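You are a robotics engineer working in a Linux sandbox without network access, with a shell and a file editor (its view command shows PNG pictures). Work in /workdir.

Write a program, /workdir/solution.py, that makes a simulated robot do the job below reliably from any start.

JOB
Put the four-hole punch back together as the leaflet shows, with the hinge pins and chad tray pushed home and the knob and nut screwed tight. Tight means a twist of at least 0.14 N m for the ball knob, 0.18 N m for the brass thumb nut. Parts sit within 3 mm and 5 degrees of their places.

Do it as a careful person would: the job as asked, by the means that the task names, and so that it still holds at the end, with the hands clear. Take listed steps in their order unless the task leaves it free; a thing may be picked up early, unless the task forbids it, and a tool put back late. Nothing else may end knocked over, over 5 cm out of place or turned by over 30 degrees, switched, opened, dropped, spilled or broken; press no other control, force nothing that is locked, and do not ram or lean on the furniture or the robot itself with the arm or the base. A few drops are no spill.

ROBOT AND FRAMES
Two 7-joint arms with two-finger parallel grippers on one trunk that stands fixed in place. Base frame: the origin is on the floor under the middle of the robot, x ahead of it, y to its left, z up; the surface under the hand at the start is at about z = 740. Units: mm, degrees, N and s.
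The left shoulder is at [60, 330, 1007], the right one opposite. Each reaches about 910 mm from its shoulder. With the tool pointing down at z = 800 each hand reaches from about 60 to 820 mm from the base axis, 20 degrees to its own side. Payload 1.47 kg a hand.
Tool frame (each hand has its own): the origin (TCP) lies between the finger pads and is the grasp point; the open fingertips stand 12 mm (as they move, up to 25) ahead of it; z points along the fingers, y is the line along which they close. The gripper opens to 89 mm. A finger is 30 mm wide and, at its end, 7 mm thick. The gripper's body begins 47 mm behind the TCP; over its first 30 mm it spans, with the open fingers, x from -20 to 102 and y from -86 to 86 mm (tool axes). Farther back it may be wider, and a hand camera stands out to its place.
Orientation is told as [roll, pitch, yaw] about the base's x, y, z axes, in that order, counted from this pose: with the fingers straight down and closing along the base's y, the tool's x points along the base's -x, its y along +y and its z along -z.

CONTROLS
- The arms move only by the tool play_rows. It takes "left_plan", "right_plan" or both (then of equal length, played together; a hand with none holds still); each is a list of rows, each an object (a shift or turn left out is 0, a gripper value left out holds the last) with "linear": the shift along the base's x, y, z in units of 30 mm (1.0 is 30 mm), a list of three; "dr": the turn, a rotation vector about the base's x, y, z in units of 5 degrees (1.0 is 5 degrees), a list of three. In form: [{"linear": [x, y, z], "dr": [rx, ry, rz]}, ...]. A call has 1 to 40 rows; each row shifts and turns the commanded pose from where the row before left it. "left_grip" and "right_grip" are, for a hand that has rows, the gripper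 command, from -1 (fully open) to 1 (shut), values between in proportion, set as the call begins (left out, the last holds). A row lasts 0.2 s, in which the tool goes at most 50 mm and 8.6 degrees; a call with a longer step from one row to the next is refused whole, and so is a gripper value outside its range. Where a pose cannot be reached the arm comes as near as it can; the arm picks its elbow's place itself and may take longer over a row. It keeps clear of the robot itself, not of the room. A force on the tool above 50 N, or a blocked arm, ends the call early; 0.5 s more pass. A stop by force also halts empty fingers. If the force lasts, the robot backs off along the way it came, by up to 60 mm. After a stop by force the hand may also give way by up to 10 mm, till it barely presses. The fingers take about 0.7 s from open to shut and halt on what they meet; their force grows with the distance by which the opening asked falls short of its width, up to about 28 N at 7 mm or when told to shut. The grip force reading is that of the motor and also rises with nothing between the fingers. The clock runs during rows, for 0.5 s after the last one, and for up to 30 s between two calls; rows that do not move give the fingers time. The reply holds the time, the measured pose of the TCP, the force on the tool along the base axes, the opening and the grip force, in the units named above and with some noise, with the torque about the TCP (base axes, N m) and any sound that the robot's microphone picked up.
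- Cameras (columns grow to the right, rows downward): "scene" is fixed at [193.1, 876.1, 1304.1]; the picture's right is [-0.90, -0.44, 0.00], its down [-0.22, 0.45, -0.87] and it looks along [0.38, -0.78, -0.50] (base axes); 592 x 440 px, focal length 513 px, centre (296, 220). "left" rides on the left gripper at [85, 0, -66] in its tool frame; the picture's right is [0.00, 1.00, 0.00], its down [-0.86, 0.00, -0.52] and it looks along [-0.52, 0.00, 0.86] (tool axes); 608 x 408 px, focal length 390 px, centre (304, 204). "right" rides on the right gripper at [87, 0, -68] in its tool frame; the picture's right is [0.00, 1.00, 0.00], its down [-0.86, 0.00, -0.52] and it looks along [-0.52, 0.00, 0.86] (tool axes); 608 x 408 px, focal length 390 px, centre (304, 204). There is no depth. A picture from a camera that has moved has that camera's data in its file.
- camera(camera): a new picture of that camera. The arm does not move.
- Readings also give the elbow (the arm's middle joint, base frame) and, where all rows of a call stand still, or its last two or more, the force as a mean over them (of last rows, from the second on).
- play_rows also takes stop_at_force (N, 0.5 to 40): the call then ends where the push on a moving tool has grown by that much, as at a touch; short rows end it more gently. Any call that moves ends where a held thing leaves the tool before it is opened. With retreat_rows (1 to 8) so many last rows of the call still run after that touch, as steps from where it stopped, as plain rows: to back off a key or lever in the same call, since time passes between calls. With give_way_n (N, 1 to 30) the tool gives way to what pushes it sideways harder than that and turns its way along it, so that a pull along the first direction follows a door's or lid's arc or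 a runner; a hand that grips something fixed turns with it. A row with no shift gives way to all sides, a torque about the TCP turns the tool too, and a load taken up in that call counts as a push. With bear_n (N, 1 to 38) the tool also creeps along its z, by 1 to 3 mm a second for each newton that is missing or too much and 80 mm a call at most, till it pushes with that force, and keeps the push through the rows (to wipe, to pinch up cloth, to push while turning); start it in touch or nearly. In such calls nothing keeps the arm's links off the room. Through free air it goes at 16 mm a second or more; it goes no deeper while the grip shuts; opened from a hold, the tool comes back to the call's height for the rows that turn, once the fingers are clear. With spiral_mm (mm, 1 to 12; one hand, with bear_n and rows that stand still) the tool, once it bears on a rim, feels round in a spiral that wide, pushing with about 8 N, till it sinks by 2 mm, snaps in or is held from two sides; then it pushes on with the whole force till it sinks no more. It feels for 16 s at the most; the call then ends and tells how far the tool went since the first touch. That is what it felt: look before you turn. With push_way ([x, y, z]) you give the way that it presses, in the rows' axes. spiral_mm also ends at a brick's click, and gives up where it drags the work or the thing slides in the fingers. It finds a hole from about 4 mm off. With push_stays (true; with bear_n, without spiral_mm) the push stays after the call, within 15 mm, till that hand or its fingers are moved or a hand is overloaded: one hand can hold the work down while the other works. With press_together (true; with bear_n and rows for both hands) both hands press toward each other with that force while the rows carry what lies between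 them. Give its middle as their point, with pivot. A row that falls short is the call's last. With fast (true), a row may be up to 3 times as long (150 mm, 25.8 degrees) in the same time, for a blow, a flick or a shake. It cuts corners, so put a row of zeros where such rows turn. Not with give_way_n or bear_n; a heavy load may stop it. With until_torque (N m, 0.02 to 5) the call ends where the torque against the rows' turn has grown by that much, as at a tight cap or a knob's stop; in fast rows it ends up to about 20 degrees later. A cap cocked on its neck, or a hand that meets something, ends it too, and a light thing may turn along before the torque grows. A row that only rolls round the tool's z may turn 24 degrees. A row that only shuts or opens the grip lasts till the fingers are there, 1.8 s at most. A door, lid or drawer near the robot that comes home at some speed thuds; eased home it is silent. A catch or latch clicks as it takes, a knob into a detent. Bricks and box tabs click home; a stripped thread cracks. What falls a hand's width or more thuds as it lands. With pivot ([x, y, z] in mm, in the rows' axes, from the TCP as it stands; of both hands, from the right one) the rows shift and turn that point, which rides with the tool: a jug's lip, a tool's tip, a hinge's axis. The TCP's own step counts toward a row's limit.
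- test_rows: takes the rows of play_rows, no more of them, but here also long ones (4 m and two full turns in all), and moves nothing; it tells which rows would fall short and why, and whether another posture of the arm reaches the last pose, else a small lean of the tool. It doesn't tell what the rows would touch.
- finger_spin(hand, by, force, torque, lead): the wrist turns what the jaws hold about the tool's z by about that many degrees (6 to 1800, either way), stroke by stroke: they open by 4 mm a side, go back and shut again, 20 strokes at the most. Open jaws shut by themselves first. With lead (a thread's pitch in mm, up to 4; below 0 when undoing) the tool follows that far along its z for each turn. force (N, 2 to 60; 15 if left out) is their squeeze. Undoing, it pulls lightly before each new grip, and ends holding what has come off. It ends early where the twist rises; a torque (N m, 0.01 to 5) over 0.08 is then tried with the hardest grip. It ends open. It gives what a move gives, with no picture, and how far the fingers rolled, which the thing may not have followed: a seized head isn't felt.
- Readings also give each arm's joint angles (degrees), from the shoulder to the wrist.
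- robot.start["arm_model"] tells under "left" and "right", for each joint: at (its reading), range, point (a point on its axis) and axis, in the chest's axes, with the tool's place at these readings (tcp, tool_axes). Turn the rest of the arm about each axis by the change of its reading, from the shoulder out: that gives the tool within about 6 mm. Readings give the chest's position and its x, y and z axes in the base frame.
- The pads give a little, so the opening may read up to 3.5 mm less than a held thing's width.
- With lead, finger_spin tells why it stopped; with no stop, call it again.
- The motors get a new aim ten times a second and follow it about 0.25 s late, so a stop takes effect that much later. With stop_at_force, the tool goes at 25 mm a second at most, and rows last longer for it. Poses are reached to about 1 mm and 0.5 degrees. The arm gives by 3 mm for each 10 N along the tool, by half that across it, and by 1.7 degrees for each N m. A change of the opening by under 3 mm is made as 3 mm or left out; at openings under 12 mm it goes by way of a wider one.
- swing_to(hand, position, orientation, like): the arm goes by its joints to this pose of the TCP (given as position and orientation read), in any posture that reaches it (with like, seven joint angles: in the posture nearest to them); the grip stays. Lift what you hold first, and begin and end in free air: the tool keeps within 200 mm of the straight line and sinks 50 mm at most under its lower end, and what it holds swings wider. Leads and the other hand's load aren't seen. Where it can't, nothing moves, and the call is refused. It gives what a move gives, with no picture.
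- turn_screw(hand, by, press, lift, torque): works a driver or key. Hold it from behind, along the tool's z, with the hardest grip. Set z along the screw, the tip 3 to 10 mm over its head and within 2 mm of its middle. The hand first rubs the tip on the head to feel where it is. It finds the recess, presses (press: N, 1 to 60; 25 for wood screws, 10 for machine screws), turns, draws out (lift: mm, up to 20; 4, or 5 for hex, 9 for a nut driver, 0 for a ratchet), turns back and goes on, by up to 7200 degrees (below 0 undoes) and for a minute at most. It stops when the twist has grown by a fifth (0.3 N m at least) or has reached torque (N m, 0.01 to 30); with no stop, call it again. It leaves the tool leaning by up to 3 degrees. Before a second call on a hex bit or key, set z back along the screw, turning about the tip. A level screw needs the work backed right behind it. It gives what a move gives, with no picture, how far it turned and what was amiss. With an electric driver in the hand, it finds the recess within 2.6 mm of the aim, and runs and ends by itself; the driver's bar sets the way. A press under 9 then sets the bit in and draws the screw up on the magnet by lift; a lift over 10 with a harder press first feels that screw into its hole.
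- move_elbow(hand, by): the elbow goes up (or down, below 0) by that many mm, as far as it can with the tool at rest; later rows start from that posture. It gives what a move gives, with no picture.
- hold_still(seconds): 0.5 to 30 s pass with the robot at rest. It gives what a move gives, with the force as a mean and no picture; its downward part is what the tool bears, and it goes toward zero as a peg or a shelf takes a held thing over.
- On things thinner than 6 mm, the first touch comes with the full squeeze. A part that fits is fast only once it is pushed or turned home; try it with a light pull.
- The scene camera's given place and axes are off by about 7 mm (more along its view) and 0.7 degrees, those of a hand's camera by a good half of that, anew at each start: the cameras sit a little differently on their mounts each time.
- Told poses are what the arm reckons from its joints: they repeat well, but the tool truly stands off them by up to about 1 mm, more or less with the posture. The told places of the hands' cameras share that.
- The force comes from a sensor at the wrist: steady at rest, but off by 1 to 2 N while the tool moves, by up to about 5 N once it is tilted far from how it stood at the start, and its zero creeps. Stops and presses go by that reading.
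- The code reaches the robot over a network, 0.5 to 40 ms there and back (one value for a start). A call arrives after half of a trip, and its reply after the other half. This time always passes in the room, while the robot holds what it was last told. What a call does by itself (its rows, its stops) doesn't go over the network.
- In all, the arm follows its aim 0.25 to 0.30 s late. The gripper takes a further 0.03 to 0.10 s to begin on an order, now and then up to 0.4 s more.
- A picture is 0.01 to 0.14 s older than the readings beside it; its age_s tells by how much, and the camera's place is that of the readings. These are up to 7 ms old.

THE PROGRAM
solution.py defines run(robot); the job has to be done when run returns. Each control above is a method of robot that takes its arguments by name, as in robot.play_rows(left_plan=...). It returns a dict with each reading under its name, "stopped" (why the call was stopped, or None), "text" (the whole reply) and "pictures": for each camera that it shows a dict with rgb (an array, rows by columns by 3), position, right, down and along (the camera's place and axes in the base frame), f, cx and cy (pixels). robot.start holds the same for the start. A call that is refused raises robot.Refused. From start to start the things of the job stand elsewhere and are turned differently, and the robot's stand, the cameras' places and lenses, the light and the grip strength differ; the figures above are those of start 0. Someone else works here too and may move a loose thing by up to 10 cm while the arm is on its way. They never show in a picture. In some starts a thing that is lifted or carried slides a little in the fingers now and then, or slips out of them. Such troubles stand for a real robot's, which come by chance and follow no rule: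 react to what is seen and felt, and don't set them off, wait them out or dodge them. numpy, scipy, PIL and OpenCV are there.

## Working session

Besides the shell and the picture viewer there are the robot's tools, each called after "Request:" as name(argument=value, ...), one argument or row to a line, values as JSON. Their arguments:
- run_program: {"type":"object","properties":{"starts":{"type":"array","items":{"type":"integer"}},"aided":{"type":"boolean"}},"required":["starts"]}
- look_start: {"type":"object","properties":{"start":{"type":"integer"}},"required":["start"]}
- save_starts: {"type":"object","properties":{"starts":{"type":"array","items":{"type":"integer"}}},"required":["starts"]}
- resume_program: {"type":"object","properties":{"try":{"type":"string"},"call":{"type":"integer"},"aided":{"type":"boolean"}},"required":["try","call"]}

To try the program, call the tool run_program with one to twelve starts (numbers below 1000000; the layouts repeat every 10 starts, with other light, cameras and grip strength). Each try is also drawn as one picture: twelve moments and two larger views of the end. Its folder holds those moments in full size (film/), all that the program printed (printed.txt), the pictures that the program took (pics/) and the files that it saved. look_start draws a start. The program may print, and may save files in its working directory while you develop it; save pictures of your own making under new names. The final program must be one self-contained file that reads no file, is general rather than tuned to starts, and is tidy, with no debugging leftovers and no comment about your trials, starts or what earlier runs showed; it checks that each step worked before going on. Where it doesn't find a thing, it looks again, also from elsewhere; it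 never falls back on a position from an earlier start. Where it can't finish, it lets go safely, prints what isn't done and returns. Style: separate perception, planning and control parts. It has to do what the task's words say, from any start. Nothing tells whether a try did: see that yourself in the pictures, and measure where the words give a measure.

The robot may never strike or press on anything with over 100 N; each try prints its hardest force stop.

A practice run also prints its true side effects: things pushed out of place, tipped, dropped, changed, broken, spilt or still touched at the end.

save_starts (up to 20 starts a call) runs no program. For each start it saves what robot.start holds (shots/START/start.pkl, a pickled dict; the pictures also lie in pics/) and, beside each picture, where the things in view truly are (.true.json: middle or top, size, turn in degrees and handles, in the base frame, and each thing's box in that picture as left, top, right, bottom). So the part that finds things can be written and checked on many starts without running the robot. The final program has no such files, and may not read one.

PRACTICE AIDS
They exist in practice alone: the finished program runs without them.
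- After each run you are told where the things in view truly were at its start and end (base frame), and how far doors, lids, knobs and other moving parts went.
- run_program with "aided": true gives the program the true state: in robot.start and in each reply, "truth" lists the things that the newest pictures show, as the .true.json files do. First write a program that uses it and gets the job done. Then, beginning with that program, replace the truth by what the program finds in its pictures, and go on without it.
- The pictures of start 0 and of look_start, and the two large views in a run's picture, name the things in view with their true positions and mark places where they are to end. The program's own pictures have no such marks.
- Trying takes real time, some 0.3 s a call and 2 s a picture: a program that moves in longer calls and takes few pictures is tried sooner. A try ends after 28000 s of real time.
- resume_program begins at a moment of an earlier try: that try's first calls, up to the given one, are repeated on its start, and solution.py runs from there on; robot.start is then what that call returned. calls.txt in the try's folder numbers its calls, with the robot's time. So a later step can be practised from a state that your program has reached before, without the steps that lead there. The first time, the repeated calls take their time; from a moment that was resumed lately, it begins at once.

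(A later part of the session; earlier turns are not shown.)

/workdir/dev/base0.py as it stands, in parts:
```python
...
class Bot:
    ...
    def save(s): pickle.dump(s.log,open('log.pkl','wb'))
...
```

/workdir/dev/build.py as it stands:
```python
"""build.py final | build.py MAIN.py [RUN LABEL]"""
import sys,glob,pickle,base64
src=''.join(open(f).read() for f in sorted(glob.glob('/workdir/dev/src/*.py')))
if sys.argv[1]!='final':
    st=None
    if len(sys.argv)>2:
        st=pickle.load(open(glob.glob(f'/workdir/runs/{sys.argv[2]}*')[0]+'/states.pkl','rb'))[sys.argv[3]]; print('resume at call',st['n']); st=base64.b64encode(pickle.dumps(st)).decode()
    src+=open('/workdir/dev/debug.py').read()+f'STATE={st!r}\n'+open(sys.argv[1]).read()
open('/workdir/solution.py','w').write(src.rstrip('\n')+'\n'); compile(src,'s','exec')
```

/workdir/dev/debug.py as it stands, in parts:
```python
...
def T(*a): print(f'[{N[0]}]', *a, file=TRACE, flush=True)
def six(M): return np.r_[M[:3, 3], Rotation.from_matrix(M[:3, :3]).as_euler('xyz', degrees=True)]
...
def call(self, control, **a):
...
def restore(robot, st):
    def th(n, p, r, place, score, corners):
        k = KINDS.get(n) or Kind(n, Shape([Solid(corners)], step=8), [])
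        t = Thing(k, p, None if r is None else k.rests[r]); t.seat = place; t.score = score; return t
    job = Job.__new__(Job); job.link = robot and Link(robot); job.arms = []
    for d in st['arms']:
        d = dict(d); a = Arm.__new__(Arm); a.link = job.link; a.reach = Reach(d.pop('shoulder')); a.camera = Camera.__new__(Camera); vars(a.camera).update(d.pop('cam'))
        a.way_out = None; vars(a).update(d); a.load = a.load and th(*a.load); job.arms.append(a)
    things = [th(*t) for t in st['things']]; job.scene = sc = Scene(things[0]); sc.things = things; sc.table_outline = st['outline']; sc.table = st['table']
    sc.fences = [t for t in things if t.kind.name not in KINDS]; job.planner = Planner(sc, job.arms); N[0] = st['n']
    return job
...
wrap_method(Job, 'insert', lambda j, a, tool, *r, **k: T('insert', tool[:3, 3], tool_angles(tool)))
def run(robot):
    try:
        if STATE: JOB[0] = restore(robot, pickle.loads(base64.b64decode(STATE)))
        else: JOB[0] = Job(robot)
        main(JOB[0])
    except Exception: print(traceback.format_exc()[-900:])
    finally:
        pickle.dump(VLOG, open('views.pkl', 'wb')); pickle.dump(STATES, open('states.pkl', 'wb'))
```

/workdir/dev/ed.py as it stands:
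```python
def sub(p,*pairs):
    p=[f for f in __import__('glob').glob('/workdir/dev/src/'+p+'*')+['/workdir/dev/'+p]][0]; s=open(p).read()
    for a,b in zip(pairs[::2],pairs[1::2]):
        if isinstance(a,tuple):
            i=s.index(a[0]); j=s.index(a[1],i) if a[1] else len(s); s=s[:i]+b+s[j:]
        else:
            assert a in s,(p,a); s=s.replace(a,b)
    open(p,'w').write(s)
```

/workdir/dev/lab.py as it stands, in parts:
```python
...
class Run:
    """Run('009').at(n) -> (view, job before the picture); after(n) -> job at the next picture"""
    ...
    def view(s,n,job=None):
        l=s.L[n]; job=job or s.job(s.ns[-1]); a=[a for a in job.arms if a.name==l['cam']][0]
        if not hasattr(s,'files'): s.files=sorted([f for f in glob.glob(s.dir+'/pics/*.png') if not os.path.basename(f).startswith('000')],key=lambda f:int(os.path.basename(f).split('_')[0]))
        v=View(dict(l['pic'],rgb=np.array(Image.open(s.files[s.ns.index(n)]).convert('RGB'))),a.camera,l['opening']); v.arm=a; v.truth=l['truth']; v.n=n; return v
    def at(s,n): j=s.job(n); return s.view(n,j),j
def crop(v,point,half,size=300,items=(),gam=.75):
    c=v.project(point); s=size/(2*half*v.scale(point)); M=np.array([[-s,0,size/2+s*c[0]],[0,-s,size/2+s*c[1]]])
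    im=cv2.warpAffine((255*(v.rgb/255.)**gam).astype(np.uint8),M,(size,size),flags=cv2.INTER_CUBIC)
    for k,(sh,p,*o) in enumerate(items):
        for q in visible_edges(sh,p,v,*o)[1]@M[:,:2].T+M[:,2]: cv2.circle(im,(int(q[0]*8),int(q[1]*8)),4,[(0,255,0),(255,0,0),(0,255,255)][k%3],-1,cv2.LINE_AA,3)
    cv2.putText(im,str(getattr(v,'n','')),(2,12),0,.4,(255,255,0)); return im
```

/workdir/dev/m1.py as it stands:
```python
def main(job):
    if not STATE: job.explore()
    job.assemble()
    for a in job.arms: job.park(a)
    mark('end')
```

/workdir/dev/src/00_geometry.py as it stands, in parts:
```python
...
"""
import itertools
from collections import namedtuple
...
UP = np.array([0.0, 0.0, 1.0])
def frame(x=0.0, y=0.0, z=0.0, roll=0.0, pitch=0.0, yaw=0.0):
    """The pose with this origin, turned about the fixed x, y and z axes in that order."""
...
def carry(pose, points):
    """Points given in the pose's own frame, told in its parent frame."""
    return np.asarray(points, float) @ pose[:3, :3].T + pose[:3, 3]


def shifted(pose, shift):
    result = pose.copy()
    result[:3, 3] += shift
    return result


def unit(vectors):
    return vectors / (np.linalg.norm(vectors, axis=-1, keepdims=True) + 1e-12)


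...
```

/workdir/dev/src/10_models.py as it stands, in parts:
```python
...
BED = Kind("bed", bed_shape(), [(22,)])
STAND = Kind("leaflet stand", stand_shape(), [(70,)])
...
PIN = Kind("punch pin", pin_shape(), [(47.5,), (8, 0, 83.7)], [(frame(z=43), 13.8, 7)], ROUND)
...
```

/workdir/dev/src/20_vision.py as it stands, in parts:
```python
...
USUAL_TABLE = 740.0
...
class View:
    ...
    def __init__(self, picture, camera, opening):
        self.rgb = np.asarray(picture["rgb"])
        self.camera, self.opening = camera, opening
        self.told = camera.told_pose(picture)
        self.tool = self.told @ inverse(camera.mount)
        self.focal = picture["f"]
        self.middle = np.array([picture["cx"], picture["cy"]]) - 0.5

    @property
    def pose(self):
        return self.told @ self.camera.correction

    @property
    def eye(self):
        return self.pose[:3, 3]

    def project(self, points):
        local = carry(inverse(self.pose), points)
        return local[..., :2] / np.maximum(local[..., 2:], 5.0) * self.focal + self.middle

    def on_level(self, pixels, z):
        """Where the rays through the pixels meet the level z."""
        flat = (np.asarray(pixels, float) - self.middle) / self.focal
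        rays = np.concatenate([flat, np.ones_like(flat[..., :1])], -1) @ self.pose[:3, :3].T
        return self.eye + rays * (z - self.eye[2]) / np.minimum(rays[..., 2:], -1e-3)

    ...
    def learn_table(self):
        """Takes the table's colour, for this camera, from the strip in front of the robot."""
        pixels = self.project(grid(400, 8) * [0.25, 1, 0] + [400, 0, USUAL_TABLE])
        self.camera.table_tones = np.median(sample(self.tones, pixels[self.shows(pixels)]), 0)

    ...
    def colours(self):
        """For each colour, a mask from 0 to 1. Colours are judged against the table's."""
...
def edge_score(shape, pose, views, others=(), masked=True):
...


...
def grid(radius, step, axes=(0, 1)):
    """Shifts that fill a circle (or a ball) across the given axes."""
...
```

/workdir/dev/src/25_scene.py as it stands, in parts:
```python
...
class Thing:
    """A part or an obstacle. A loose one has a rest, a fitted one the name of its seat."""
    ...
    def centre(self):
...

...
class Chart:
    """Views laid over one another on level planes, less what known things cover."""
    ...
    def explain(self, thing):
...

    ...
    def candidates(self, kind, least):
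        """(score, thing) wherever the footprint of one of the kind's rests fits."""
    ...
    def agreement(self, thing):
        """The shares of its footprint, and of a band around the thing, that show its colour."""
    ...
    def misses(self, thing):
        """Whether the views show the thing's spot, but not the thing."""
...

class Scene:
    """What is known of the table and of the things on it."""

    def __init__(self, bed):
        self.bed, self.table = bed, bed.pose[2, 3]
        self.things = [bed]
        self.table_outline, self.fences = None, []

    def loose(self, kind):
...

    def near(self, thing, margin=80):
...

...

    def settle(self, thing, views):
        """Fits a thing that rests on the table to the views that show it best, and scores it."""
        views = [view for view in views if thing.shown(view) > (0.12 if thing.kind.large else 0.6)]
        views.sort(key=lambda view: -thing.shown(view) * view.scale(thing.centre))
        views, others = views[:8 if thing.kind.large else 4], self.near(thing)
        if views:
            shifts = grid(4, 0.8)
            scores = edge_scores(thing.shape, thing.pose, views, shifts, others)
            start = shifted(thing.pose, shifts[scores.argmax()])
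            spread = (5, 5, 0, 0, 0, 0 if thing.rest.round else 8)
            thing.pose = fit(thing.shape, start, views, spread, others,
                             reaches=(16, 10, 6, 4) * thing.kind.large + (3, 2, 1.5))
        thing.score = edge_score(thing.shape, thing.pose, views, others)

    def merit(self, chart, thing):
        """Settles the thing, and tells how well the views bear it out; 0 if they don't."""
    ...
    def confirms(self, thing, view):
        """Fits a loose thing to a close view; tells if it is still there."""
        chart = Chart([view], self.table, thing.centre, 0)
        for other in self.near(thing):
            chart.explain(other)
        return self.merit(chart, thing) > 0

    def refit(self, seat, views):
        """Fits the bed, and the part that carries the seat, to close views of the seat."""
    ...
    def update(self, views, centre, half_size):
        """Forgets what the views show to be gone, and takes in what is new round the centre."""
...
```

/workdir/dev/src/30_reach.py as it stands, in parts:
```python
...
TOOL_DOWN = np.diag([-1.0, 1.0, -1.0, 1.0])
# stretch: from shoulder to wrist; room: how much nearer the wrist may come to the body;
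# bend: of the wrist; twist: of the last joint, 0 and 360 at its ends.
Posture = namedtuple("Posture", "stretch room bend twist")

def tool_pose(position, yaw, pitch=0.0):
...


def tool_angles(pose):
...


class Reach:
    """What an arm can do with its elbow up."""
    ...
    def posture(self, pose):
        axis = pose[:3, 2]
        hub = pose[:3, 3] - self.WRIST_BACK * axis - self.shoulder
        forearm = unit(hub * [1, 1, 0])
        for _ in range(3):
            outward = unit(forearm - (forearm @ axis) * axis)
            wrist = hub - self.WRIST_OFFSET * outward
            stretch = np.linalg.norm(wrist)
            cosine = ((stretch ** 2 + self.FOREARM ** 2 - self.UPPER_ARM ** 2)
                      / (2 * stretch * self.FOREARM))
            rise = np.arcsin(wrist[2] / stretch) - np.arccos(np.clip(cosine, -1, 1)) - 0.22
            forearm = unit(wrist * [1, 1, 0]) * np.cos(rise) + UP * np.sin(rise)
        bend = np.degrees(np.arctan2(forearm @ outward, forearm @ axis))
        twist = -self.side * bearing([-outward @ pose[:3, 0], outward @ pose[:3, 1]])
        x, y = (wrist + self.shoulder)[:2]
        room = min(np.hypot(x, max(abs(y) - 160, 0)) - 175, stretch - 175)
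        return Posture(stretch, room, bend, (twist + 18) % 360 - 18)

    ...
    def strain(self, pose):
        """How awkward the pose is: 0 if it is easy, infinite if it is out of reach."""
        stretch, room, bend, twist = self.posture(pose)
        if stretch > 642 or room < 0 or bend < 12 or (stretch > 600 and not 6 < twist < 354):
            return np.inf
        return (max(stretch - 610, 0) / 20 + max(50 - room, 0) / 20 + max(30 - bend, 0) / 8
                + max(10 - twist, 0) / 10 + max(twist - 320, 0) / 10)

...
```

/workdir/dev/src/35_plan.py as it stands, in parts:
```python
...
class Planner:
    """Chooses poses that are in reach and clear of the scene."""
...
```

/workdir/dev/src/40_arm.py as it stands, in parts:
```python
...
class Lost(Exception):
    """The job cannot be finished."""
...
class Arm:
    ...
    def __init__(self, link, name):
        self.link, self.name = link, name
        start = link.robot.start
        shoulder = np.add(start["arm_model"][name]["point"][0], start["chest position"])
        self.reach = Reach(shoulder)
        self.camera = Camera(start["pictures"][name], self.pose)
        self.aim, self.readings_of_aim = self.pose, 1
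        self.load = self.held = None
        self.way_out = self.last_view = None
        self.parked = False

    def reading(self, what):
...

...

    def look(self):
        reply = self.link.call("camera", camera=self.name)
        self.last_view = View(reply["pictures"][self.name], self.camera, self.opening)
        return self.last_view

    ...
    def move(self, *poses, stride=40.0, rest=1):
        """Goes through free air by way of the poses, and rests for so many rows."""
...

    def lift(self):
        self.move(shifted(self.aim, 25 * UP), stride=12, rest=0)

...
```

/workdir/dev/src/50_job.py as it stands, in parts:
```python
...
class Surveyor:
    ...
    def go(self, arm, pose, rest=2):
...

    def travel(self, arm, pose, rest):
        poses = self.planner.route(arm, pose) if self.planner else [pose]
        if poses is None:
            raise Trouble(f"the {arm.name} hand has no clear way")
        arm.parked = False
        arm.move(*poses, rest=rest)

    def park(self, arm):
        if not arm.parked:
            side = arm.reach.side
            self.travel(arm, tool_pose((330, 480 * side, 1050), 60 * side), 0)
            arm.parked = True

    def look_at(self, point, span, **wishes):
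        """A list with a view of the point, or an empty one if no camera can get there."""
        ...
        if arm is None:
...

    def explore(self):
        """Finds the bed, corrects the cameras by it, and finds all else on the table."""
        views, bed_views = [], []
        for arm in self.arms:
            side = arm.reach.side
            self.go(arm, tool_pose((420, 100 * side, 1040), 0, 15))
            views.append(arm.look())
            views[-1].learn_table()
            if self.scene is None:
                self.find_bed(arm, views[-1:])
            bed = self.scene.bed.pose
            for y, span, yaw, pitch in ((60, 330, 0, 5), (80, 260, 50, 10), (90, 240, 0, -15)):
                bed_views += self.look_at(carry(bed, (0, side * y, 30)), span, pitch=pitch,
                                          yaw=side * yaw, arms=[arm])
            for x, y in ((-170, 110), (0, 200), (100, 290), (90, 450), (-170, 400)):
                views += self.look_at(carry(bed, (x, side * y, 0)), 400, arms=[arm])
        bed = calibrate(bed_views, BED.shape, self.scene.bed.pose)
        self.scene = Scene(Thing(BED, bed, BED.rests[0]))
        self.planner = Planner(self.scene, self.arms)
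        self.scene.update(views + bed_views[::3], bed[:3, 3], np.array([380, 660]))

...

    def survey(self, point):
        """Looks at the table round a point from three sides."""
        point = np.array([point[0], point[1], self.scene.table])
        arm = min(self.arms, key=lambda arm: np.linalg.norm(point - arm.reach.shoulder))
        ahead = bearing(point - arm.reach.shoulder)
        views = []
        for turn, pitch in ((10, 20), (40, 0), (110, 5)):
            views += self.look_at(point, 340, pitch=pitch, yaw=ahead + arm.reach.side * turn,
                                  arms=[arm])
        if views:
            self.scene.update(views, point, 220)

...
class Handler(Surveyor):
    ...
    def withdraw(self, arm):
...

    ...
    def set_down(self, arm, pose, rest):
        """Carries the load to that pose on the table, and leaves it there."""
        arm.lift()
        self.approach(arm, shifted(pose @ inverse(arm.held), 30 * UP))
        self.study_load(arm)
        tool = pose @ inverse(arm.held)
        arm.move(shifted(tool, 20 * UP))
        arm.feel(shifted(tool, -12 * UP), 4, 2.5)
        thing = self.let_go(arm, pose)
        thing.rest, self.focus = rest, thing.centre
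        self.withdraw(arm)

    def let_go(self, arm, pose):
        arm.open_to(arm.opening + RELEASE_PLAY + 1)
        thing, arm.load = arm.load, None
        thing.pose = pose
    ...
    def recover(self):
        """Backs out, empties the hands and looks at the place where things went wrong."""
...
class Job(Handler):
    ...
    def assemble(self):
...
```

Request:
run_program(
  starts=[60,66,68],
  aided=true,
)

```text
start 60: the program ran to its end; ended at 469 s after 231 calls; force stops 0; side effects: none; picture: runs/022_start60/film.png
truly, at the start (base frame, mm): punch bed middle [619.0, 12.0, 783.0], turned -91.0 degrees; punch head middle [495.0, -112.0, 744.0], turned -136.0 degrees; return spring middle [655.0, 514.0, 742.0], turned 33.0 degrees; punch pin middle [853.0, 255.0, 755.0], turned -107.0 degrees; punch head middle [538.0, -408.0, 744.0], turned 96.0 degrees; return spring middle [612.0, 383.0, 742.0], turned 24.0 degrees; punch pin middle [760.0, 410.0, 755.0], turned 25.0 degrees; punch head middle [572.0, -241.0, 744.0], turned -97.0 degrees; return spring middle [427.0, 99.0, 742.0], turned -95.0 degrees; punch pin middle [611.0, 327.0, 755.0], turned 36.0 degrees; punch head middle [684.0, -309.0, 744.0], turned 123.0 degrees; return spring middle [714.0, 364.0, 742.0], turned 38.0 degrees; punch pin middle [705.0, 485.0, 755.0], turned 6.0 degrees; punch lever plate middle [456.0, 292.0, 742.0], turned -91.0 degrees; hinge pin middle [419.0, 51.0, 738.0], turned -37.0 degrees; hinge pin middle [359.0, -25.0, 738.0], turned -8.0 degrees
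truly, at the end (base frame, mm): punch bed middle [619.0, 12.0, 783.0], turned -91.0 degrees; punch head middle [632.0, 132.0, 770.0], turned -91.0 degrees; return spring middle [616.0, 133.0, 789.0], turned 1.0 degrees; punch pin middle [853.0, 255.0, 755.0], turned -107.0 degrees; punch head middle [628.0, -108.0, 770.0], turned -92.0 degrees; return spring middle [614.0, 52.0, 789.0], turned -9.0 degrees; punch pin middle [760.0, 410.0, 755.0], turned 25.0 degrees; punch head middle [631.0, 52.0, 770.0], turned -91.0 degrees; return spring middle [612.0, -107.0, 789.0], turned -22.0 degrees; punch pin middle [611.0, 327.0, 755.0], turned 36.0 degrees; punch head middle [629.0, -28.0, 770.0], turned -90.0 degrees; return spring middle [613.0, -28.0, 789.0], turned -76.0 degrees; punch pin middle [705.0, 485.0, 755.0], turned 6.0 degrees; punch lever plate middle [456.0, 292.0, 742.0], turned -91.0 degrees; hinge pin middle [419.0, 51.0, 738.0], turned -37.0 degrees; hinge pin middle [359.0, -25.0, 738.0], turned -8.0 degrees
Trouble: the punch pin is not where it was.
 at call 176
Trouble: the punch pin is not where it was.
 at call 187
Trouble: the punch pin is not where it was.
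 at call 198
Trouble: the punch pin is not where it was.
 at call 209
Trouble: the punch pin is not where it was.
 at call 220
Trouble: the punch pin is not where it was.
Traceback (most recent call last):
  File "solution.py", line 1889, in run
    main(JOB[0])
    ~~~~^^^^^^^^
  File "solution.py", line 1896, in main
    job.assemble()
    ~~~~~~~~~~~~^^
  File "solution.py", line 1683, in assemble
    self.persist(self.start_tray if seat.kind is TRAY else self.install, seat)
    ~~~~~~~~~~~~^^^^^^^^^^^^^^^^^^^^^^^^^^^^^^^^^^^^^^^^^^^^^^^^^^^^^^^^^^^^^^
  File "solution.py", line 1678, in persist
    raise Lost("the same step failed again and again")
<run_path>.Lost: the same step failed again and again

start 66: the program ran to its end; ended at 178 s after 108 calls; force stops 0; side effects: big punch head1 is still touched; picture: runs/022_start66/film.png
truly, at the start (base frame, mm): punch bed middle [549.0, 173.0, 783.0], turned -86.0 degrees; punch head middle [443.0, 56.0, 743.0], turned -109.0 degrees; return spring middle [524.0, 587.0, 741.0], turned -92.0 degrees; punch pin middle [440.0, 259.0, 754.0], turned 108.0 degrees; punch head middle [531.0, -136.0, 743.0], turned 109.0 degrees; return spring middle [637.0, 428.0, 741.0], turned 22.0 degrees; punch pin middle [485.0, 411.0, 754.0], turned 75.0 degrees; punch head middle [582.0, -205.0, 743.0], turned 91.0 degrees; return spring middle [469.0, 489.0, 741.0], turned 112.0 degrees; punch pin middle [562.0, 596.0, 754.0], turned -3.0 degrees; punch head middle [753.0, -115.0, 743.0], turned 19.0 degrees; return spring middle [428.0, 118.0, 741.0], turned -160.0 degrees; punch pin middle [387.0, 144.0, 754.0], turned -63.0 degrees; punch lever plate middle [358.0, 422.0, 742.0], turned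 -85.0 degrees; hinge pin middle [324.0, 219.0, 738.0], turned -26.0 degrees; hinge pin middle [336.0, 94.0, 738.0], turned -3.0 degrees
truly, at the end (base frame, mm): punch bed middle [549.0, 173.0, 783.0], turned -86.0 degrees; punch head middle [443.0, 56.0, 743.0], turned -109.0 degrees; return spring middle [524.0, 587.0, 741.0], turned -92.0 degrees; punch pin middle [440.0, 259.0, 754.0], turned 108.0 degrees; punch head middle [608.0, 57.0, 839.0], turned -86.0 degrees; return spring middle [637.0, 428.0, 741.0], turned 22.0 degrees; punch pin middle [485.0, 411.0, 754.0], turned 75.0 degrees; punch head middle [568.0, -29.0, 743.0], turned -92.0 degrees; return spring middle [469.0, 489.0, 741.0], turned 112.0 degrees; punch pin middle [562.0, 596.0, 754.0], turned -3.0 degrees; punch head middle [753.0, -115.0, 743.0], turned 19.0 degrees; return spring middle [428.0, 118.0, 741.0], turned -160.0 degrees; punch pin middle [387.0, 144.0, 754.0], turned -63.0 degrees; punch lever plate middle [358.0, 422.0, 742.0], turned -85.0 degrees; hinge pin middle [324.0, 219.0, 738.0], turned -26.0 degrees; hinge pin middle [336.0, 94.0, 738.0], turned -3.0 degrees
Trouble: the right arm fell short of its aim.
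 at call 63
Trouble: the right arm fell short of its aim.
 at call 64
Trouble: the right arm fell short of its aim.
 at call 85
Trouble: the right arm fell short of its aim.
 at call 86
Trouble: the right arm fell short of its aim.
 at call 107
Trouble: the right arm fell short of its aim.
Traceback (most recent call last):
  File "solution.py", line 1889, in run
    main(JOB[0])
    ~~~~^^^^^^^^
  File "solution.py", line 1896, in main
    job.assemble()
    ~~~~~~~~~~~~^^
  File "solution.py", line 1683, in assemble
    self.persist(self.start_tray if seat.kind is TRAY else self.install, seat)
    ~~~~~~~~~~~~^^^^^^^^^^^^^^^^^^^^^^^^^^^^^^^^^^^^^^^^^^^^^^^^^^^^^^^^^^^^^^
  File "solution.py", line 1678, in persist
    raise Lost("the same step failed again and again")
<run_path>.Lost: the same step failed again and again

start 68: the program ran to its end; ended at 221 s after 124 calls; force stops 0; side effects: none; picture: runs/022_start68/film.png
truly, at the start (base frame, mm): punch bed middle [603.0, 36.0, 801.0], turned -87.0 degrees; punch head middle [606.0, -294.0, 761.0], turned 57.0 degrees; return spring middle [382.0, 449.0, 759.0], turned -177.0 degrees; punch pin middle [608.0, 521.0, 772.0], turned -24.0 degrees; punch head middle [729.0, -274.0, 761.0], turned 116.0 degrees; return spring middle [563.0, 289.0, 759.0], turned 114.0 degrees; punch pin middle [685.0, 272.0, 753.0], turned -170.0 degrees; punch head middle [486.0, -261.0, 761.0], turned 63.0 degrees; return spring middle [693.0, 358.0, 759.0], turned 102.0 degrees; punch pin middle [609.0, 446.0, 772.0], turned -51.0 degrees; punch head middle [515.0, -373.0, 761.0], turned -71.0 degrees; return spring middle [548.0, 356.0, 759.0], turned -126.0 degrees; punch pin middle [535.0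, 520.0, 772.0], turned -20.0 degrees; punch lever plate middle [397.0, 261.0, 760.0], turned -109.0 degrees; hinge pin middle [401.0, 23.0, 756.0], turned 32.0 degrees; hinge pin middle [469.0, -164.0, 756.0], turned 40.0 degrees
truly, at the end (base frame, mm): punch bed middle [603.0, 36.0, 801.0], turned -87.0 degrees; punch head middle [399.0, -59.0, 761.0], turned 45.0 degrees; return spring middle [382.0, 449.0, 759.0], turned -177.0 degrees; punch pin middle [608.0, 521.0, 772.0], turned -24.0 degrees; punch head middle [615.0, -3.0, 787.0], turned -87.0 degrees; return spring middle [563.0, 289.0, 759.0], turned 114.0 degrees; punch pin middle [685.0, 272.0, 753.0], turned -170.0 degrees; punch pin middle [609.0, 446.0, 772.0], turned -51.0 degrees; punch head middle [619.0, -83.0, 787.0], turned -88.0 degrees; return spring middle [548.0, 356.0, 759.0], turned -126.0 degrees; punch pin middle [535.0, 520.0, 772.0], turned -20.0 degrees; punch lever plate middle [397.0, 261.0, 760.0], turned -109.0 degrees; hinge pin middle [401.0, 23.0, 756.0], turned 32.0 degrees; hinge pin middle [469.0, -164.0, 756.0], turned 40.0 degrees; paper stop middle [482.0, 64.0, 755.0], turned -34.0 degrees; chad tray middle [389.0, -263.0, 759.0], turned -88.0 degrees
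Trouble: the right arm stopped in row 6 (right hand): the held thing left the tool; the commanded pose is now the measured one.
 at call 64
Trouble: the right arm fell short of its aim.
 at call 119
Trouble: the right arm fell short of its aim.
 at call 120
Trouble: the right arm fell short of its aim.
 at call 121
Trouble: the right arm fell short of its aim.
 at call 122
Trouble: the right arm fell short of its aim.
 at call 123
Trouble: the right arm fell short of its aim.
Traceback (most recent call last):
  File "solution.py", line 1889, in run
    main(JOB[0])
    ~~~~^^^^^^^^
  File "solution.py", line 1896, in main
    job.assemble()
    ~~~~~~~~~~~~^^
  File "solution.py", line 1683, in assemble
    self.persist(self.start_tray if seat.kind is TRAY else self.install, seat)
    ~~~~~~~~~~~~^^^^^^^^^^^^^^^^^^^^^^^^^^^^^^^^^^^^^^^^^^^^^^^^^^^^^^^^^^^^^^
  File "solution.py", line 1678, in persist
    raise Lost("the same step failed again and again")
<run_path>.Lost: the same step failed again and again
```

```bash
cd /workdir/dev; cat > tr.sh <<'E'
#!/bin/bash
# tr.sh RUN START : compact trace
sed -e "s/{'stop_at_force': /{/" -e 's/play_r //' -e 's/array(//g' -e 's/np.float64//g' -e 's/ M \[[^]]*\]//' -e 's/, /,/g' -e 's/  */ /g' -e "s/'stopped': 'stopped in //" -e "s/'[a-z]*_grip'/g/" /workdir/runs/$1*$2/trace.txt
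E
./tr.sh 022 66 | sed -n '/^\[5[5-9]\]\|^\[6[0-5]\]/p' | cut -c1-200; echo; ./tr.sh 022 68 | sed -n '/^\[11[0-9]\]\|^\[6[2-9]\]/p' | cut -c1-260; echo;  ./tr.sh 022 60 | grep "confirms\|shortf" | cut -c1-100
```

```text
[55] shortfall punch head 1 [15.5 0.04]
[55] ===== punch head 2
[55] pick punch head [ 531.73 -134.8 742.01] right 1.2 [ 0. 0. -160.69] [0. 0. 4.46] [10. 0. 31.88]
[56] 92.6 r 1 {g: 0.11} [558.9,-26.4,813.4] [-0.1,-9.9,4.4] F [0.4,0.0,-0.1] w 39.7 0.1 j7 -125.3 el 1224.9 
[57] 99.0 r 29 [485.0,-150.9,815.7] [0.1,0.1,-160.7] F [0.3,-0.1,-0.1] w 39.7 0.0 j7 9.6 el 1281.9 
[58] confirms punch head [1.35 1.35 0. 0. 0. 0.53] 0.7 True
[59] 100.3 r 3 [537.9,-134.1,790.9] [0.1,0.1,-160.1] F [0.3,0.2,0.2] w 39.7 0.0 j7 12.9 el 1251.0 
[60] 102.2 r 7 {5} [537.9,-134.0,760.3] [0.1,0.1,-160.1] F [0.3,-0.1,0.1] w 39.7 0.0 j7 14.4 el 1239.0 
[61] 103.2 r 1 {g: 1.0} [537.9,-133.9,760.4] [0.1,0.1,-160.1] F [0.4,-0.1,-0.1] w 24.1 26.0 j7 14.5 el 1238.9 
[62] 104.4 r 3 [537.5,-134.5,785.3] [0.1,0.1,-160.2] F [0.1,-0.2,-1.9] w 24.1 26.5 j7 13.0 el 1250.0 
[63] 110.7 r 28 [606.1,58.8,851.2] [-0.6,-0.8,4.0] F [-5.5,-4.5,24.4] w 24.1 25.8 j7 -131.1 el 1143.0 
[63] TROUBLE
[63] ===== recover 63
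[64] 112.0 r 3 [604.6,57.8,856.8] [0.1,0.1,4.4] F [-0.1,-0.4,-2.0] w 24.1 25.4 j7 -132.1 el 1146.1 
[64] TROUBLE
[64] ===== recover 64
[65] 113.2 r 3 [604.8,56.8,882.0] [0.1,0.0,4.4] F [0.2,-0.1,-1.9] w 24.1 26.2 j7 -132.9 el 1152.0 

[62] 104.7 r 1 {g: 1.0} [611.0,-297.0,779.9] [0.0,-0.1,147.3] F [-0.3,0.6,0.1] w 23.9 27.4 j7 41.0 el 1233.0 
[63] 105.8 r 3 [611.6,-297.2,804.6] [-0.1,-0.1,147.2] F [-0.1,0.2,-1.5] w 23.9 27.8 j7 40.5 el 1241.9 
[64] 107.7 r 34 [614.8,-267.9,918.2] [-0.1,0.2,167.9] F [0.1,0.2,0.0] w 0.0 22.7 j7 22.1 el 1265.8 {row 6 (right hand): the held thing left the tool; the commanded pose is now the measured one','heard': 'thud'}
[64] TROUBLE
[64] ===== recover 64
[65] 113.3 r 25 [607.4,-265.4,987.5] [-0.1,20.2,-15.1] F [0.0,0.2,0.1] w 0.0 22.6 j7 -150.2 el 1208.9 
[67] 115.2 r 6 [538.0,-222.7,970.8] [0.3,-0.1,-30.0] F [0.1,0.1,0.0] w 0.0 22.6 j7 -135.0 el 1295.8 
[69] 118.2 r 12 [633.8,-200.4,978.1] [0.0,4.9,-104.8] F [-0.2,0.2,0.3] w 0.0 22.7 j7 -57.3 el 1257.3 
[110] 200.0 r 1 {g: 1.0} [758.5,-381.8,776.8] [-0.1,59.9,160.8] F [-0.3,-0.5,0.1] w 23.9 28.0 j7 -63.0 el 1055.0 
[111] 201.2 r 3 [758.3,-381.7,801.5] [-0.1,59.8,160.8] F [-0.2,-0.3,-1.6] w 23.9 28.1 j7 -64.2 el 1073.9 
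[112] 205.0 r 16 [401.7,-61.4,811.3] [0.2,-29.8,135.0] F [0.5,0.0,-1.1] w 23.9 28.5 j7 -69.8 el 1068.0 
[113] held [-0.01 -0.1 -0.39] [-0. 0.1 -0.01]
[114] 206.0 r 2 [401.6,-61.3,800.9] [0.3,-30.3,134.9] F [0.4,0.0,-1.2] w 23.9 27.6 j7 -70.4 el 1061.9 
[115] 208.5 r 13 {4} [401.7,-61.3,781.2] [0.3,-30.2,134.9] F [0.8,0.0,0.6] w 23.9 27.5 j7 -71.0 el 1052.9 {row 10 (right hand): touch'}
[116] 209.5 r 1 {g: 0.28} [401.7,-61.3,781.2] [0.3,-30.2,134.9] F [0.2,0.1,0.6] w 31.7 0.2 j7 -71.0 el 1052.9 
[117] 211.0 r 5 [402.5,-61.5,810.9] [0.3,-30.2,134.9] F [0.2,0.3,0.4] w 31.7 0.2 j7 -70.3 el 1067.0 
[117] pick punch head [400. -60. 761.] right 3.9 [ 0. -10. -45.] [ -0. -10. 2.55] [ 6.63 0. 29.9 ]
[118] 212.4 r 1 {g: 0.11} [402.5,-61.5,810.8] [0.3,-30.2,134.9] F [0.3,0.2,0.5] w 39.5 0.0 j7 -70.3 el 1066.0 
[119] 216.6 r 26 [419.3,-79.2,831.5] [0.3,-15.6,-97.5] F [0.2,0.1,0.3] w 39.5 0.0 j7 -175.2 el 1090.0 {'right hand out of reach,approached as far as the arm can': 'row 18 (row 18: joint 6,7 at its end (1 is at the shoulder); short by 2.0 mm and 6.0 degrees)'}
[119] TROUBLE
[119] ===== recover 119

[42] confirms punch head [0.11 0.12 0. 0. 0. 0.01] 0.68 True
[57] shortfall punch head 1 [0. 0.67]
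[60] confirms punch head [ 0.09 -0.11 0. 0. 0. 0.1 ] 0.7 True
[73] shortfall punch head 2 [0. 0.66]
[76] confirms punch head [0.1 0.36 0. 0. 0. 0.15] 0.69 True
[89] shortfall punch head 3 [0. 0.7]
[92] confirms punch head [ 0.5 -0.04 0. 0. 0. 0.03] 0.69 True
[105] shortfall punch head 4 [0. 0.67]
[108] confirms return spring [-0.02 -0.23 0. 0. 0. 0. ] 0.65 True
[121] shortfall return spring 1 [0.5 0.57]
[125] confirms return spring [0.5 0.71 0. 0. 0. 0. ] 0.5 True
[139] shortfall return spring 2 [-1. 0.54]
[143] confirms return spring [-0.56 0.76 0. 0. 0. 0. ] 0.55 True
[156] shortfall return spring 3 [0.5 0.48]
[159] confirms return spring [-0.31 0.49 0. 0. 0. 0. ] 0.68 True
[172] shortfall return spring 4 [1. 0.55]
[176] confirms punch pin [0.85 0.29 0. 0. 0. 0. ] 0.39 False
[187] confirms punch pin [-0.39 0.11 0. 0. 0. 0. ] 0.37 False
[198] confirms punch pin [-0.17 0.16 0. 0. 0. 0. ] 0.36 False
[209] confirms punch pin [-0.06 -0.08 0. 0. 0. 0. ] 0.37 False
[220] confirms punch pin [ 0.04 -0.08 0. 0. 0. 0. ] 0.38 False
[231] confirms punch pin [0.15 0.32 0. 0. 0. 0. ] 0.39 False
```

```bash
cd /workdir/dev; ./tr.sh 022 66 | grep "refit\|update" | cut -c1-500; ./tr.sh 022 60 | grep "refit" | awk '{printf "%s ", $NF}'; python - <<'E'
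exec(open('/workdir/dev/lab.py').read())
R=Run('022_start60'); ims=[]
v,j=R.at(176); sc=j.scene; th=min(sc.loose(PIN),key=lambda t:t.centre[1])
ch=Chart([v],sc.table,th.centre,0)
for o in sc.near(th): ch.explain(o)
print(sc.merit(ch,th),ch.agreement(th),th.score)
ims.append(crop(v,th.centre,45,260,[(th.shape,th.pose)]))
v.rgb=np.uint8(np.dstack([v.colours['grey']]*3)*255); ims.append(crop(v,th.centre,45,260))
R=Run('022_start66')
for n in R.ns[:2]: ims.append(cv2.resize(R.view(n).rgb[::-1,::-1],(388,260)))
Image.fromarray(np.hstack(ims)).save('/workdir/pics/m.png')
E
```

```text
[38] update 13s bed(554,91)0/0.00 stan(741,168)0/0.56 tray(360,-134)0/0.55 plat(357,420)0/0.58 rack(567,474)0/0.70 head(752,-112)0/0.57 head(531,-134)0/0.52 head(582,-203)0/0.54 head(443,55)0/0.40 pin(335,96)0/0.41 nut(462,-69)0/0.61 pin(484,409)0/0.44 pin(439,258)0/0.42 pin(322,217)0/0.34 stop(407,207)0/0.58 pin(385,143)0/0.39 pin(561,593)0/0.56 spri(637,426)0/0.56 spri(523,585)0/0.63 spri(427,116)0/0.56 spri(468,487)0/0.64 knob(263,110)0/0.52
[50] refit [-0.72 1.41 0.54 0. 0. -0.14] 0.29
[77] update 1s bed(554,92)0/0.29 stan(741,168)0/0.56 tray(360,-134)0/0.55 plat(357,420)0/0.58 rack(567,474)0/0.70 head(752,-112)0/0.57 head(443,55)0/0.40 pin(335,96)0/0.41 nut(462,-69)0/0.61 pin(484,409)0/0.44 pin(439,258)0/0.42 pin(322,217)0/0.34 stop(407,207)0/0.58 pin(385,143)0/0.39 pin(561,593)0/0.56 spri(637,426)0/0.56 spri(523,585)0/0.63 spri(427,116)0/0.56 spri(468,487)0/0.64 knob(263,110)0/0.52 head(520,-210)0/0.70
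[99] update 1s bed(554,92)0/0.29 stan(741,168)0/0.56 tray(360,-134)0/0.55 plat(357,420)0/0.58 rack(567,474)0/0.70 head(752,-112)0/0.57 head(443,55)0/0.40 pin(335,96)0/0.41 nut(462,-69)0/0.61 pin(484,409)0/0.44 pin(439,258)0/0.42 pin(322,217)0/0.34 stop(407,207)0/0.58 pin(385,143)0/0.39 pin(561,593)0/0.56 spri(637,426)0/0.56 spri(523,585)0/0.63 spri(427,116)0/0.56 spri(468,487)0/0.64 knob(263,110)0/0.52 head(520,-210)0/0.68
0.67 0.67 0.66 0.59 0.66 0.61 0.66 0.63 0.0 [0. 0.] 0.38738398842831756
```

View /workdir/pics/m.png

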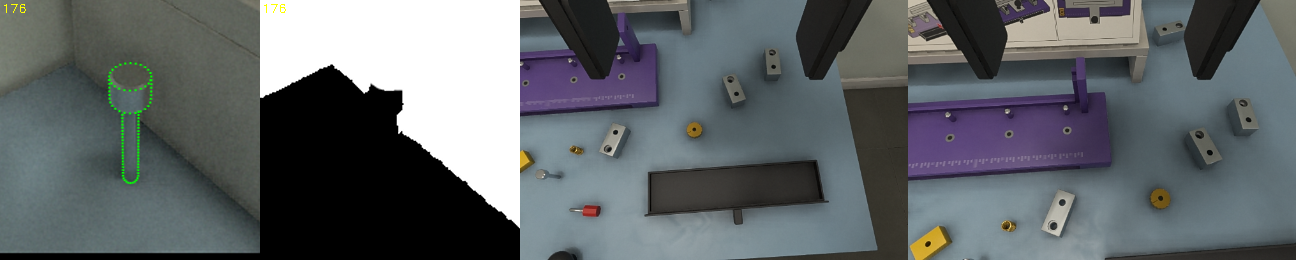

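```bash
cd /workdir/dev; cat > sw.py <<'E'
exec(open('/workdir/dev/lab.py').read())
import re
for d in sys.argv[1:]:
    o=[]
    for l in open(glob.glob(f'/workdir/runs/{d}/trace.txt')[0]):
        m=re.match(r"\[(\d+)\] \S+ \S+ ([lr]) (\d+) .*?(\[[^\]]*\]) (\[[^\]]*\]) F.* j7 (\S+) el (\S+)",l)
        if m and int(m[3])>9 and '{' not in l[:50]:
            side=1 if m[2]=='l' else -1; R=Reach(np.array([60,330*side,1007.])); P=frame(*eval(m[4]),*eval(m[5]))@TOOL_DOWN
            p=R.posture(P); ax=P[:3,2]; hub=P[:3,3]-247*ax-R.shoulder; out=unit(unit(hub*[1,1,0])-(unit(hub*[1,1,0])@ax)*ax); w=hub-76*out; s=np.linalg.norm(w)
            a=np.arccos(np.clip((s*s+297.7**2-351.2**2)/(2*s*297.7),-1,1)); e=np.arcsin(w[2]/s); c=1007+297.7*np.cos(a)*np.sin(e); r=297.7*np.sin(a)*np.cos(e)
            o.append('%s%s:%d/%d/%d'%(m[1],m[2],np.degrees(np.arccos(np.clip((float(m[7])-c)/r,-1,1))),c+r-float(m[7]),float(m[6])+170-p.twist))
    print(d,' '.join(o))
E
python sw.py 022_start60 022_start68; ./tr.sh 022 68 | sed -n '/^\[10[2-9]\]/p' | cut -c1-160
```

```text
022_start60 21l:3/0/-10 41r:7/1/-15 47r:3/0/-6 59r:7/1/-16 65r:7/0/-6 75r:5/0/-8 81r:7/0/-6 97r:0/0/-7 107r:3/0/-10 113r:6/0/-8 123r:14/4/0 124l:13/5/-22 130l:30/25/-24 141l:2/0/-13 148l:10/1/-5 158l:0/0/-11 164l:6/0/-6 174l:6/1/-13 175l:18/4/-15 177l:0/0/-9 178l:0/0/-9 185l:9/3/-16 186l:24/8/-17 188l:0/0/-9 189l:6/1/-13 196l:15/8/-19 197l:33/16/-20 199l:0/0/-8 200l:3/0/-13 207l:16/8/-20 208l:33/16/-20 210l:1/0/-8 211l:4/0/-14 218l:17/10/-20 219l:34/17/-20 221l:0/0/-8 222l:4/0/-14 229l:16/9/-20 230l:32/15/-20
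022_start68 21l:2/0/-10 41r:3/0/-9 47r:14/6/0 58r:5/0/-7 64r:6/1/-6 65r:25/9/0 69r:13/4/-1 72r:11/3/-2 78r:32/17/4 88r:0/0/-10 94r:38/14/1 106r:57/120/-215 112r:78/206/-126 119r:77/190/-150 120r:77/189/-150 121r:77/189/-150 122r:77/193/-149 123r:77/193/-148 124r:77/192/-148
[102] 176.7 r 1 {g: 0.28} [604.6,76.2,806.0] [-0.1,-0.2,2.6] F [0.3,0.2,0.5] w 31.7 0.1 j7 -130.2 el 1124.0 
[103] 178.2 r 5 [605.3,76.1,846.0] [-0.1,-0.2,2.6] F [0.3,0.3,0.4] w 31.7 0.2 j7 -131.2 el 1136.1 
[104] shortfall punch head 3 [0. 0.7]
[104] ===== punch head 4
[104] pick punch head [ 777.49 -389.07 773.25] right 12.0 [ -0. 60. 160.46] [ -0. -30. 135.] [-0.66 0. 38.79]
[105] 187.7 r 1 {g: 0.11} [605.2,76.1,845.8] [-0.1,-0.2,2.6] F [0.3,0.3,0.2] w 39.5 0.1 j7 -131.2 el 1136.1 
[106] 195.3 r 34 [631.9,-337.2,831.7] [0.4,59.8,160.9] F [-0.4,-0.2,0.1] w 39.5 0.0 j7 -53.6 el 1115.1 
[107] confirms punch head [ 0. -0.11 0.09 0.46 0. 0. ] 0.55 True
[108] 197.3 r 7 [758.1,-382.3,806.6] [0.4,59.9,161.2] F [-0.1,-0.5,0.4] w 39.5 0.1 j7 -64.5 el 1077.0 
[109] 199.1 r 6 {5} [758.5,-381.7,776.6] [0.4,59.8,161.2] F [-0.2,-0.3,0.1] w 39.5 0.1 j7 -63.2 el 1055.0 
```

```bash
cd /workdir/dev; python - <<'E'
from ed import sub
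sub('30',
'''# bend: of the wrist; twist: of the last joint, 0 and 360 at its ends.
Posture = namedtuple("Posture", "stretch room bend twist")''',
'''# bend: of the wrist; twist: of the last joint, 0 and 360 at its ends; elbow: its height.
Posture = namedtuple("Posture", "stretch room bend twist elbow")''',
'''            rise = np.arcsin(wrist[2] / stretch) - np.arccos(np.clip(cosine, -1, 1)) - 0.22
            forearm = unit(wrist * [1, 1, 0]) * np.cos(rise) + UP * np.sin(rise)
''','''            rise = np.arcsin(wrist[2] / stretch) - np.arccos(np.clip(cosine, -1, 1))
            forearm = unit(wrist * [1, 1, 0]) * np.cos(rise - 0.22) + UP * np.sin(rise - 0.22)
''',
'''        x, y = (wrist + self.shoulder)[:2]
''','''        x, y, z = wrist + self.shoulder
''',
'''(twist + 18) % 360 - 18)''','''(twist + 18) % 360 - 18,
                       z - self.FOREARM * np.sin(rise))''',
'''stretch, room, bend, twist = self''','''stretch, room, bend, twist, _ = self''')
sub('40','''    def lift(self):''','''    def raise_elbow(self):
        """Brings the elbow back up if an awkward pose has left it low."""
        sag = self.reach.posture(self.pose).elbow - self.reading("elbow")[2]
        if sag > 50:
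            with contextlib.suppress(Trouble):
                self.link.call("move_elbow", hand=self.name, by=float(sag - 10))

    def lift(self):''')
sub('00','import itertools','import contextlib\nimport itertools')
sub('25',
'''    def settle(self, thing, views):''','''    def settle(self, thing, views, radius=4):''',
'''grid(4, 0.8)''','''grid(radius, 0.8)''',
'''        return self.merit(chart, thing) > 0

    def refit''','''        self.settle(thing, [view], radius=8)
        return thing.score > (0.2 if thing.kind is PIN else 0.3) and not chart.misses(thing)

    def refit''',
'''class Scene:''','''def spot_bed(views, table):
    """The rough pose of the bed, whose posts are at the far side, or None."""
    chart = Chart(views, table, np.array([550, 0]), np.array([350, 700]))
    found = [c for c in chart.candidates(BED, 0.3) if c[1].pose[0, 0] >= 0]
    return max(found, key=first)[1].pose if found else None


class Scene:''')
sub('50',
'''        arm.parked = False
        arm.move(*poses''','''        arm.parked = False
        arm.raise_elbow()
        arm.move(*poses''',
('    def explore(self):','    def survey(self'),
'''    def begin_scene(self, bed):
        self.scene = Scene(Thing(BED, bed, BED.rests[0]))
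        self.planner = Planner(self.scene, self.arms)

    def explore(self):
        """Finds the bed, corrects the cameras by it, and finds all else on the table."""
        views = []
        for x, y in ((420, 110), (380, 260), (480, 40)):
            for arm in reversed(self.arms):
                self.go(arm, tool_pose((x, y * arm.reach.side, 1040), 0, 15))
                views.append(arm.look())
                views[-1].learn_table()
            bed = spot_bed(views, USUAL_TABLE)
            if bed is None:
                continue
            self.begin_scene(bed)
            self.scene.things.append(Thing(STAND, bed @ frame(60)))
            close = []
            for arm in self.arms:
                close += self.views_of_bed(arm)
                views += self.views_of_table(arm)
            bed = calibrate(close, BED.shape, bed)
            if edge_score(BED.shape, bed, close) > 0.42:
                self.begin_scene(bed)
                return self.scene.update(views + close[::3], bed[:3, 3], np.array([380, 660]))
        raise Lost("the bed is not to be seen")

    def views_of_bed(self, arm):
        side, bed = arm.reach.side, self.scene.bed.pose
        for y, span, yaw, pitch in ((60, 330, 0, 5), (80, 260, 50, 10), (90, 240, 0, -15)):
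            yield from self.look_at(carry(bed, (0, side * y, 30)), span, pitch=pitch,
                                    yaw=side * yaw, arms=[arm])

    def views_of_table(self, arm):
        side, bed = arm.reach.side, self.scene.bed.pose
        for x, y in ((-170, 110), (0, 200), (100, 290), (90, 450), (-170, 400)):
            yield from self.look_at(carry(bed, (x, side * y, 0)), 400, arms=[arm])

''')
sub('debug.py','def run(robot)','''_cal = calibrate
def calibrate(v, s, p):
    r = _cal(v, s, p); T('calibrate', six(p), six(r), round(edge_score(s, r, v), 2)); return r
def run(robot)''', "print(traceback.format_exc()[-900:])", "print(traceback.format_exc()[-(70 if 'Lost' in traceback.format_exc() else 600):])")
E
python build.py m1.py 022_start68 'recover 119'
```

```text
resume at call 119
```

Request:
resume_program(
  try="022_start68",
  call=119,
  aided=true,
)

```text
start 68: the program ran to its end; ended at 228 s after 13 calls; force stops 0; side effects: none; picture: runs/023_start68/film.png
truly, at the start (base frame, mm): punch bed middle [603.0, 36.0, 801.0], turned -87.0 degrees; punch head middle [606.0, -294.0, 761.0], turned 57.0 degrees; return spring middle [382.0, 449.0, 759.0], turned -177.0 degrees; punch pin middle [608.0, 521.0, 772.0], turned -24.0 degrees; punch head middle [729.0, -274.0, 761.0], turned 116.0 degrees; return spring middle [563.0, 289.0, 759.0], turned 114.0 degrees; punch pin middle [685.0, 272.0, 753.0], turned -170.0 degrees; punch head middle [486.0, -261.0, 761.0], turned 63.0 degrees; return spring middle [693.0, 358.0, 759.0], turned 102.0 degrees; punch pin middle [609.0, 446.0, 772.0], turned -51.0 degrees; punch head middle [515.0, -373.0, 761.0], turned -71.0 degrees; return spring middle [548.0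, 356.0, 759.0], turned -126.0 degrees; punch pin middle [535.0, 520.0, 772.0], turned -20.0 degrees; punch lever plate middle [397.0, 261.0, 760.0], turned -109.0 degrees; hinge pin middle [401.0, 23.0, 756.0], turned 32.0 degrees; hinge pin middle [469.0, -164.0, 756.0], turned 40.0 degrees
truly, at the end (base frame, mm): punch bed middle [603.0, 36.0, 801.0], turned -87.0 degrees; punch head middle [399.0, -59.0, 761.0], turned 45.0 degrees; return spring middle [382.0, 449.0, 759.0], turned -177.0 degrees; punch pin middle [608.0, 521.0, 772.0], turned -24.0 degrees; punch head middle [615.0, -3.0, 787.0], turned -87.0 degrees; return spring middle [563.0, 289.0, 759.0], turned 114.0 degrees; punch pin middle [685.0, 272.0, 753.0], turned -170.0 degrees; return spring middle [693.0, 358.0, 759.0], turned 102.0 degrees; punch pin middle [609.0, 446.0, 772.0], turned -51.0 degrees; punch head middle [619.0, -83.0, 787.0], turned -88.0 degrees; return spring middle [548.0, 356.0, 759.0], turned -126.0 degrees; punch pin middle [535.0, 520.0, 772.0], turned -20.0 degrees; punch lever plate middle [397.0, 261.0, 760.0], turned -109.0 degrees; hinge pin middle [401.0, 23.0, 756.0], turned 32.0 degrees; hinge pin middle [469.0, -164.0, 756.0], turned 40.0 degrees; paper stop middle [482.0, 64.0, 755.0], turned -34.0 degrees
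Trouble: the right arm fell short of its aim.
 at call 122
Trouble: the right arm fell short of its aim.
 at call 124
Trouble: the right arm fell short of its aim.
 at call 126
Trouble: the right arm fell short of its aim.
 at call 128
Trouble: the right arm fell short of its aim.
 at call 130
Trouble: the right arm fell short of its aim.
ain and again")
<run_path>.Lost: the same step failed again and again
```

```bash
cd /workdir/dev; ./tr.sh 023 68 | head -8 | cut -c1-420; sed -n '104,121p' ../runs/022_start68/calls.txt | cut -c1-100 | head -3
```

```text
[119] ===== punch head 4
[119] pick punch head [400. -60. 761.] right 3.9 [ 0. -10. -45.] [ -0. -10. 2.55] [ 6.63 0. 29.9 ]
[120] 217.9 r 1 {g: 0.11} [419.3,-79.6,831.6] [0.3,-15.7,-97.6] F [0.2,0.0,0.2] w 39.5 0.0 j7 -175.2 el 1089.9 
[121] 218.8 move_e r 0 {'hand': 'right','by': 180.24} [419.3,-79.6,831.6] [0.3,-15.7,-97.6] F [0.4,0.1,0.3] w 39.5 0.1 j7 -175.2 el 1089.9 {'right hand out of reach,approached as far as the arm can': 'row 1'}
[122] 219.5 r 9 [418.4,-80.7,831.4] [0.3,-15.7,-96.9] F [0.1,0.2,0.4] w 39.5 0.1 j7 -175.5 el 1091.0 {'right hand out of reach,approached as far as the arm can': 'row 1 (row 1: joint 6,7 at its end (1 is at the shoulder); short by 3.0 mm and 7.0 degrees)'}
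[122] TROUBLE
[122] ===== recover 122
[123] 220.5 move_e r 0 {'hand': 'right','by': 179.72} [418.3,-80.7,831.3] [0.3,-15.7,-96.9] F [0.0,0.1,0.1] w 39.5 0.2 j7 -175.5 el 1091.0 {'right hand out of reach,approached as far as the arm can': 'row 1'}
104 178.3 s camera
105 187.7 s play_rows
106 195.3 s play_rows
```

```bash
cd /workdir/dev; python - <<'E'
from ed import sub
sub('40',
('    def raise_elbow','    def lift(self'),
'''    def raise_elbow(self):
        """Brings the elbow back up if an awkward pose has left it low."""
        if self.sag > 50:
            with contextlib.suppress(Trouble):
                self.link.call("move_elbow", hand=self.name, by=self.sag - 10)

    def untangle(self):
        """Rises as far as it can, and swings by its joints to its berth and first posture."""
        with contextlib.suppress(Trouble):
            self.move(shifted(self.aim, (self.berth[2, 3] - self.aim[2, 3]) * UP), stride=25)
        self.link.call("swing_to", hand=self.name, position=self.berth[:3, 3].tolist(),
                       orientation=tool_angles(self.berth).tolist(), like=self.first_joints)
        self.aim, self.readings_of_aim, self.parked = self.pose, 0, True

''',
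'''    def look(self):''','''    @property
    def sag(self):
        """How far the elbow is below its highest place."""
        return float(self.reach.posture(self.pose).elbow - self.reading("elbow")[2])

    @property
    def tangled(self):
        return self.sag > 80 or abs(self.last_joint + 170 - self.reach.posture(self.pose).twist) > 70

    def look(self):''',
'''        self.parked = False
''','''        self.first_joints = list(self.reading("joint angles"))
        self.berth = tool_pose((330, 480 * self.reach.side, 1050), 60 * self.reach.side)
        self.parked = False
''')
sub('50','''            side = arm.reach.side
            self.travel(arm, tool_pose((330, 480 * side, 1050), 60 * side), 0)
''','''            self.travel(arm, arm.berth, 0)
''','''            self.withdraw(arm)
            if arm.load:
''','''            self.withdraw(arm)
            if arm.tangled:
                arm.untangle()
            if arm.load:
''')
sub('m1.py','''    job.assemble()''','''    elif LABEL.startswith('recover'): job.focus = job.arms[job.arms[0].parked].pose[:3, 3]; job.recover()
    job.assemble()''')
sub('build.py',"f'STATE={st!r}\\n'","f'STATE={st!r}\\nLABEL={sys.argv[-1]!r}\\n'")
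sub('debug.py',"a.way_out = None;","a.way_out = None; a.berth = tool_pose((330, 480 * a.reach.side, 1050), 60 * a.reach.side); a.first_joints = [53.7, -18.6, -15.6, 117.8, -5.0, 80.2, -140.2];")
E
python build.py m1.py 022_start68 'recover 119'
```

```text
resume at call 119
```

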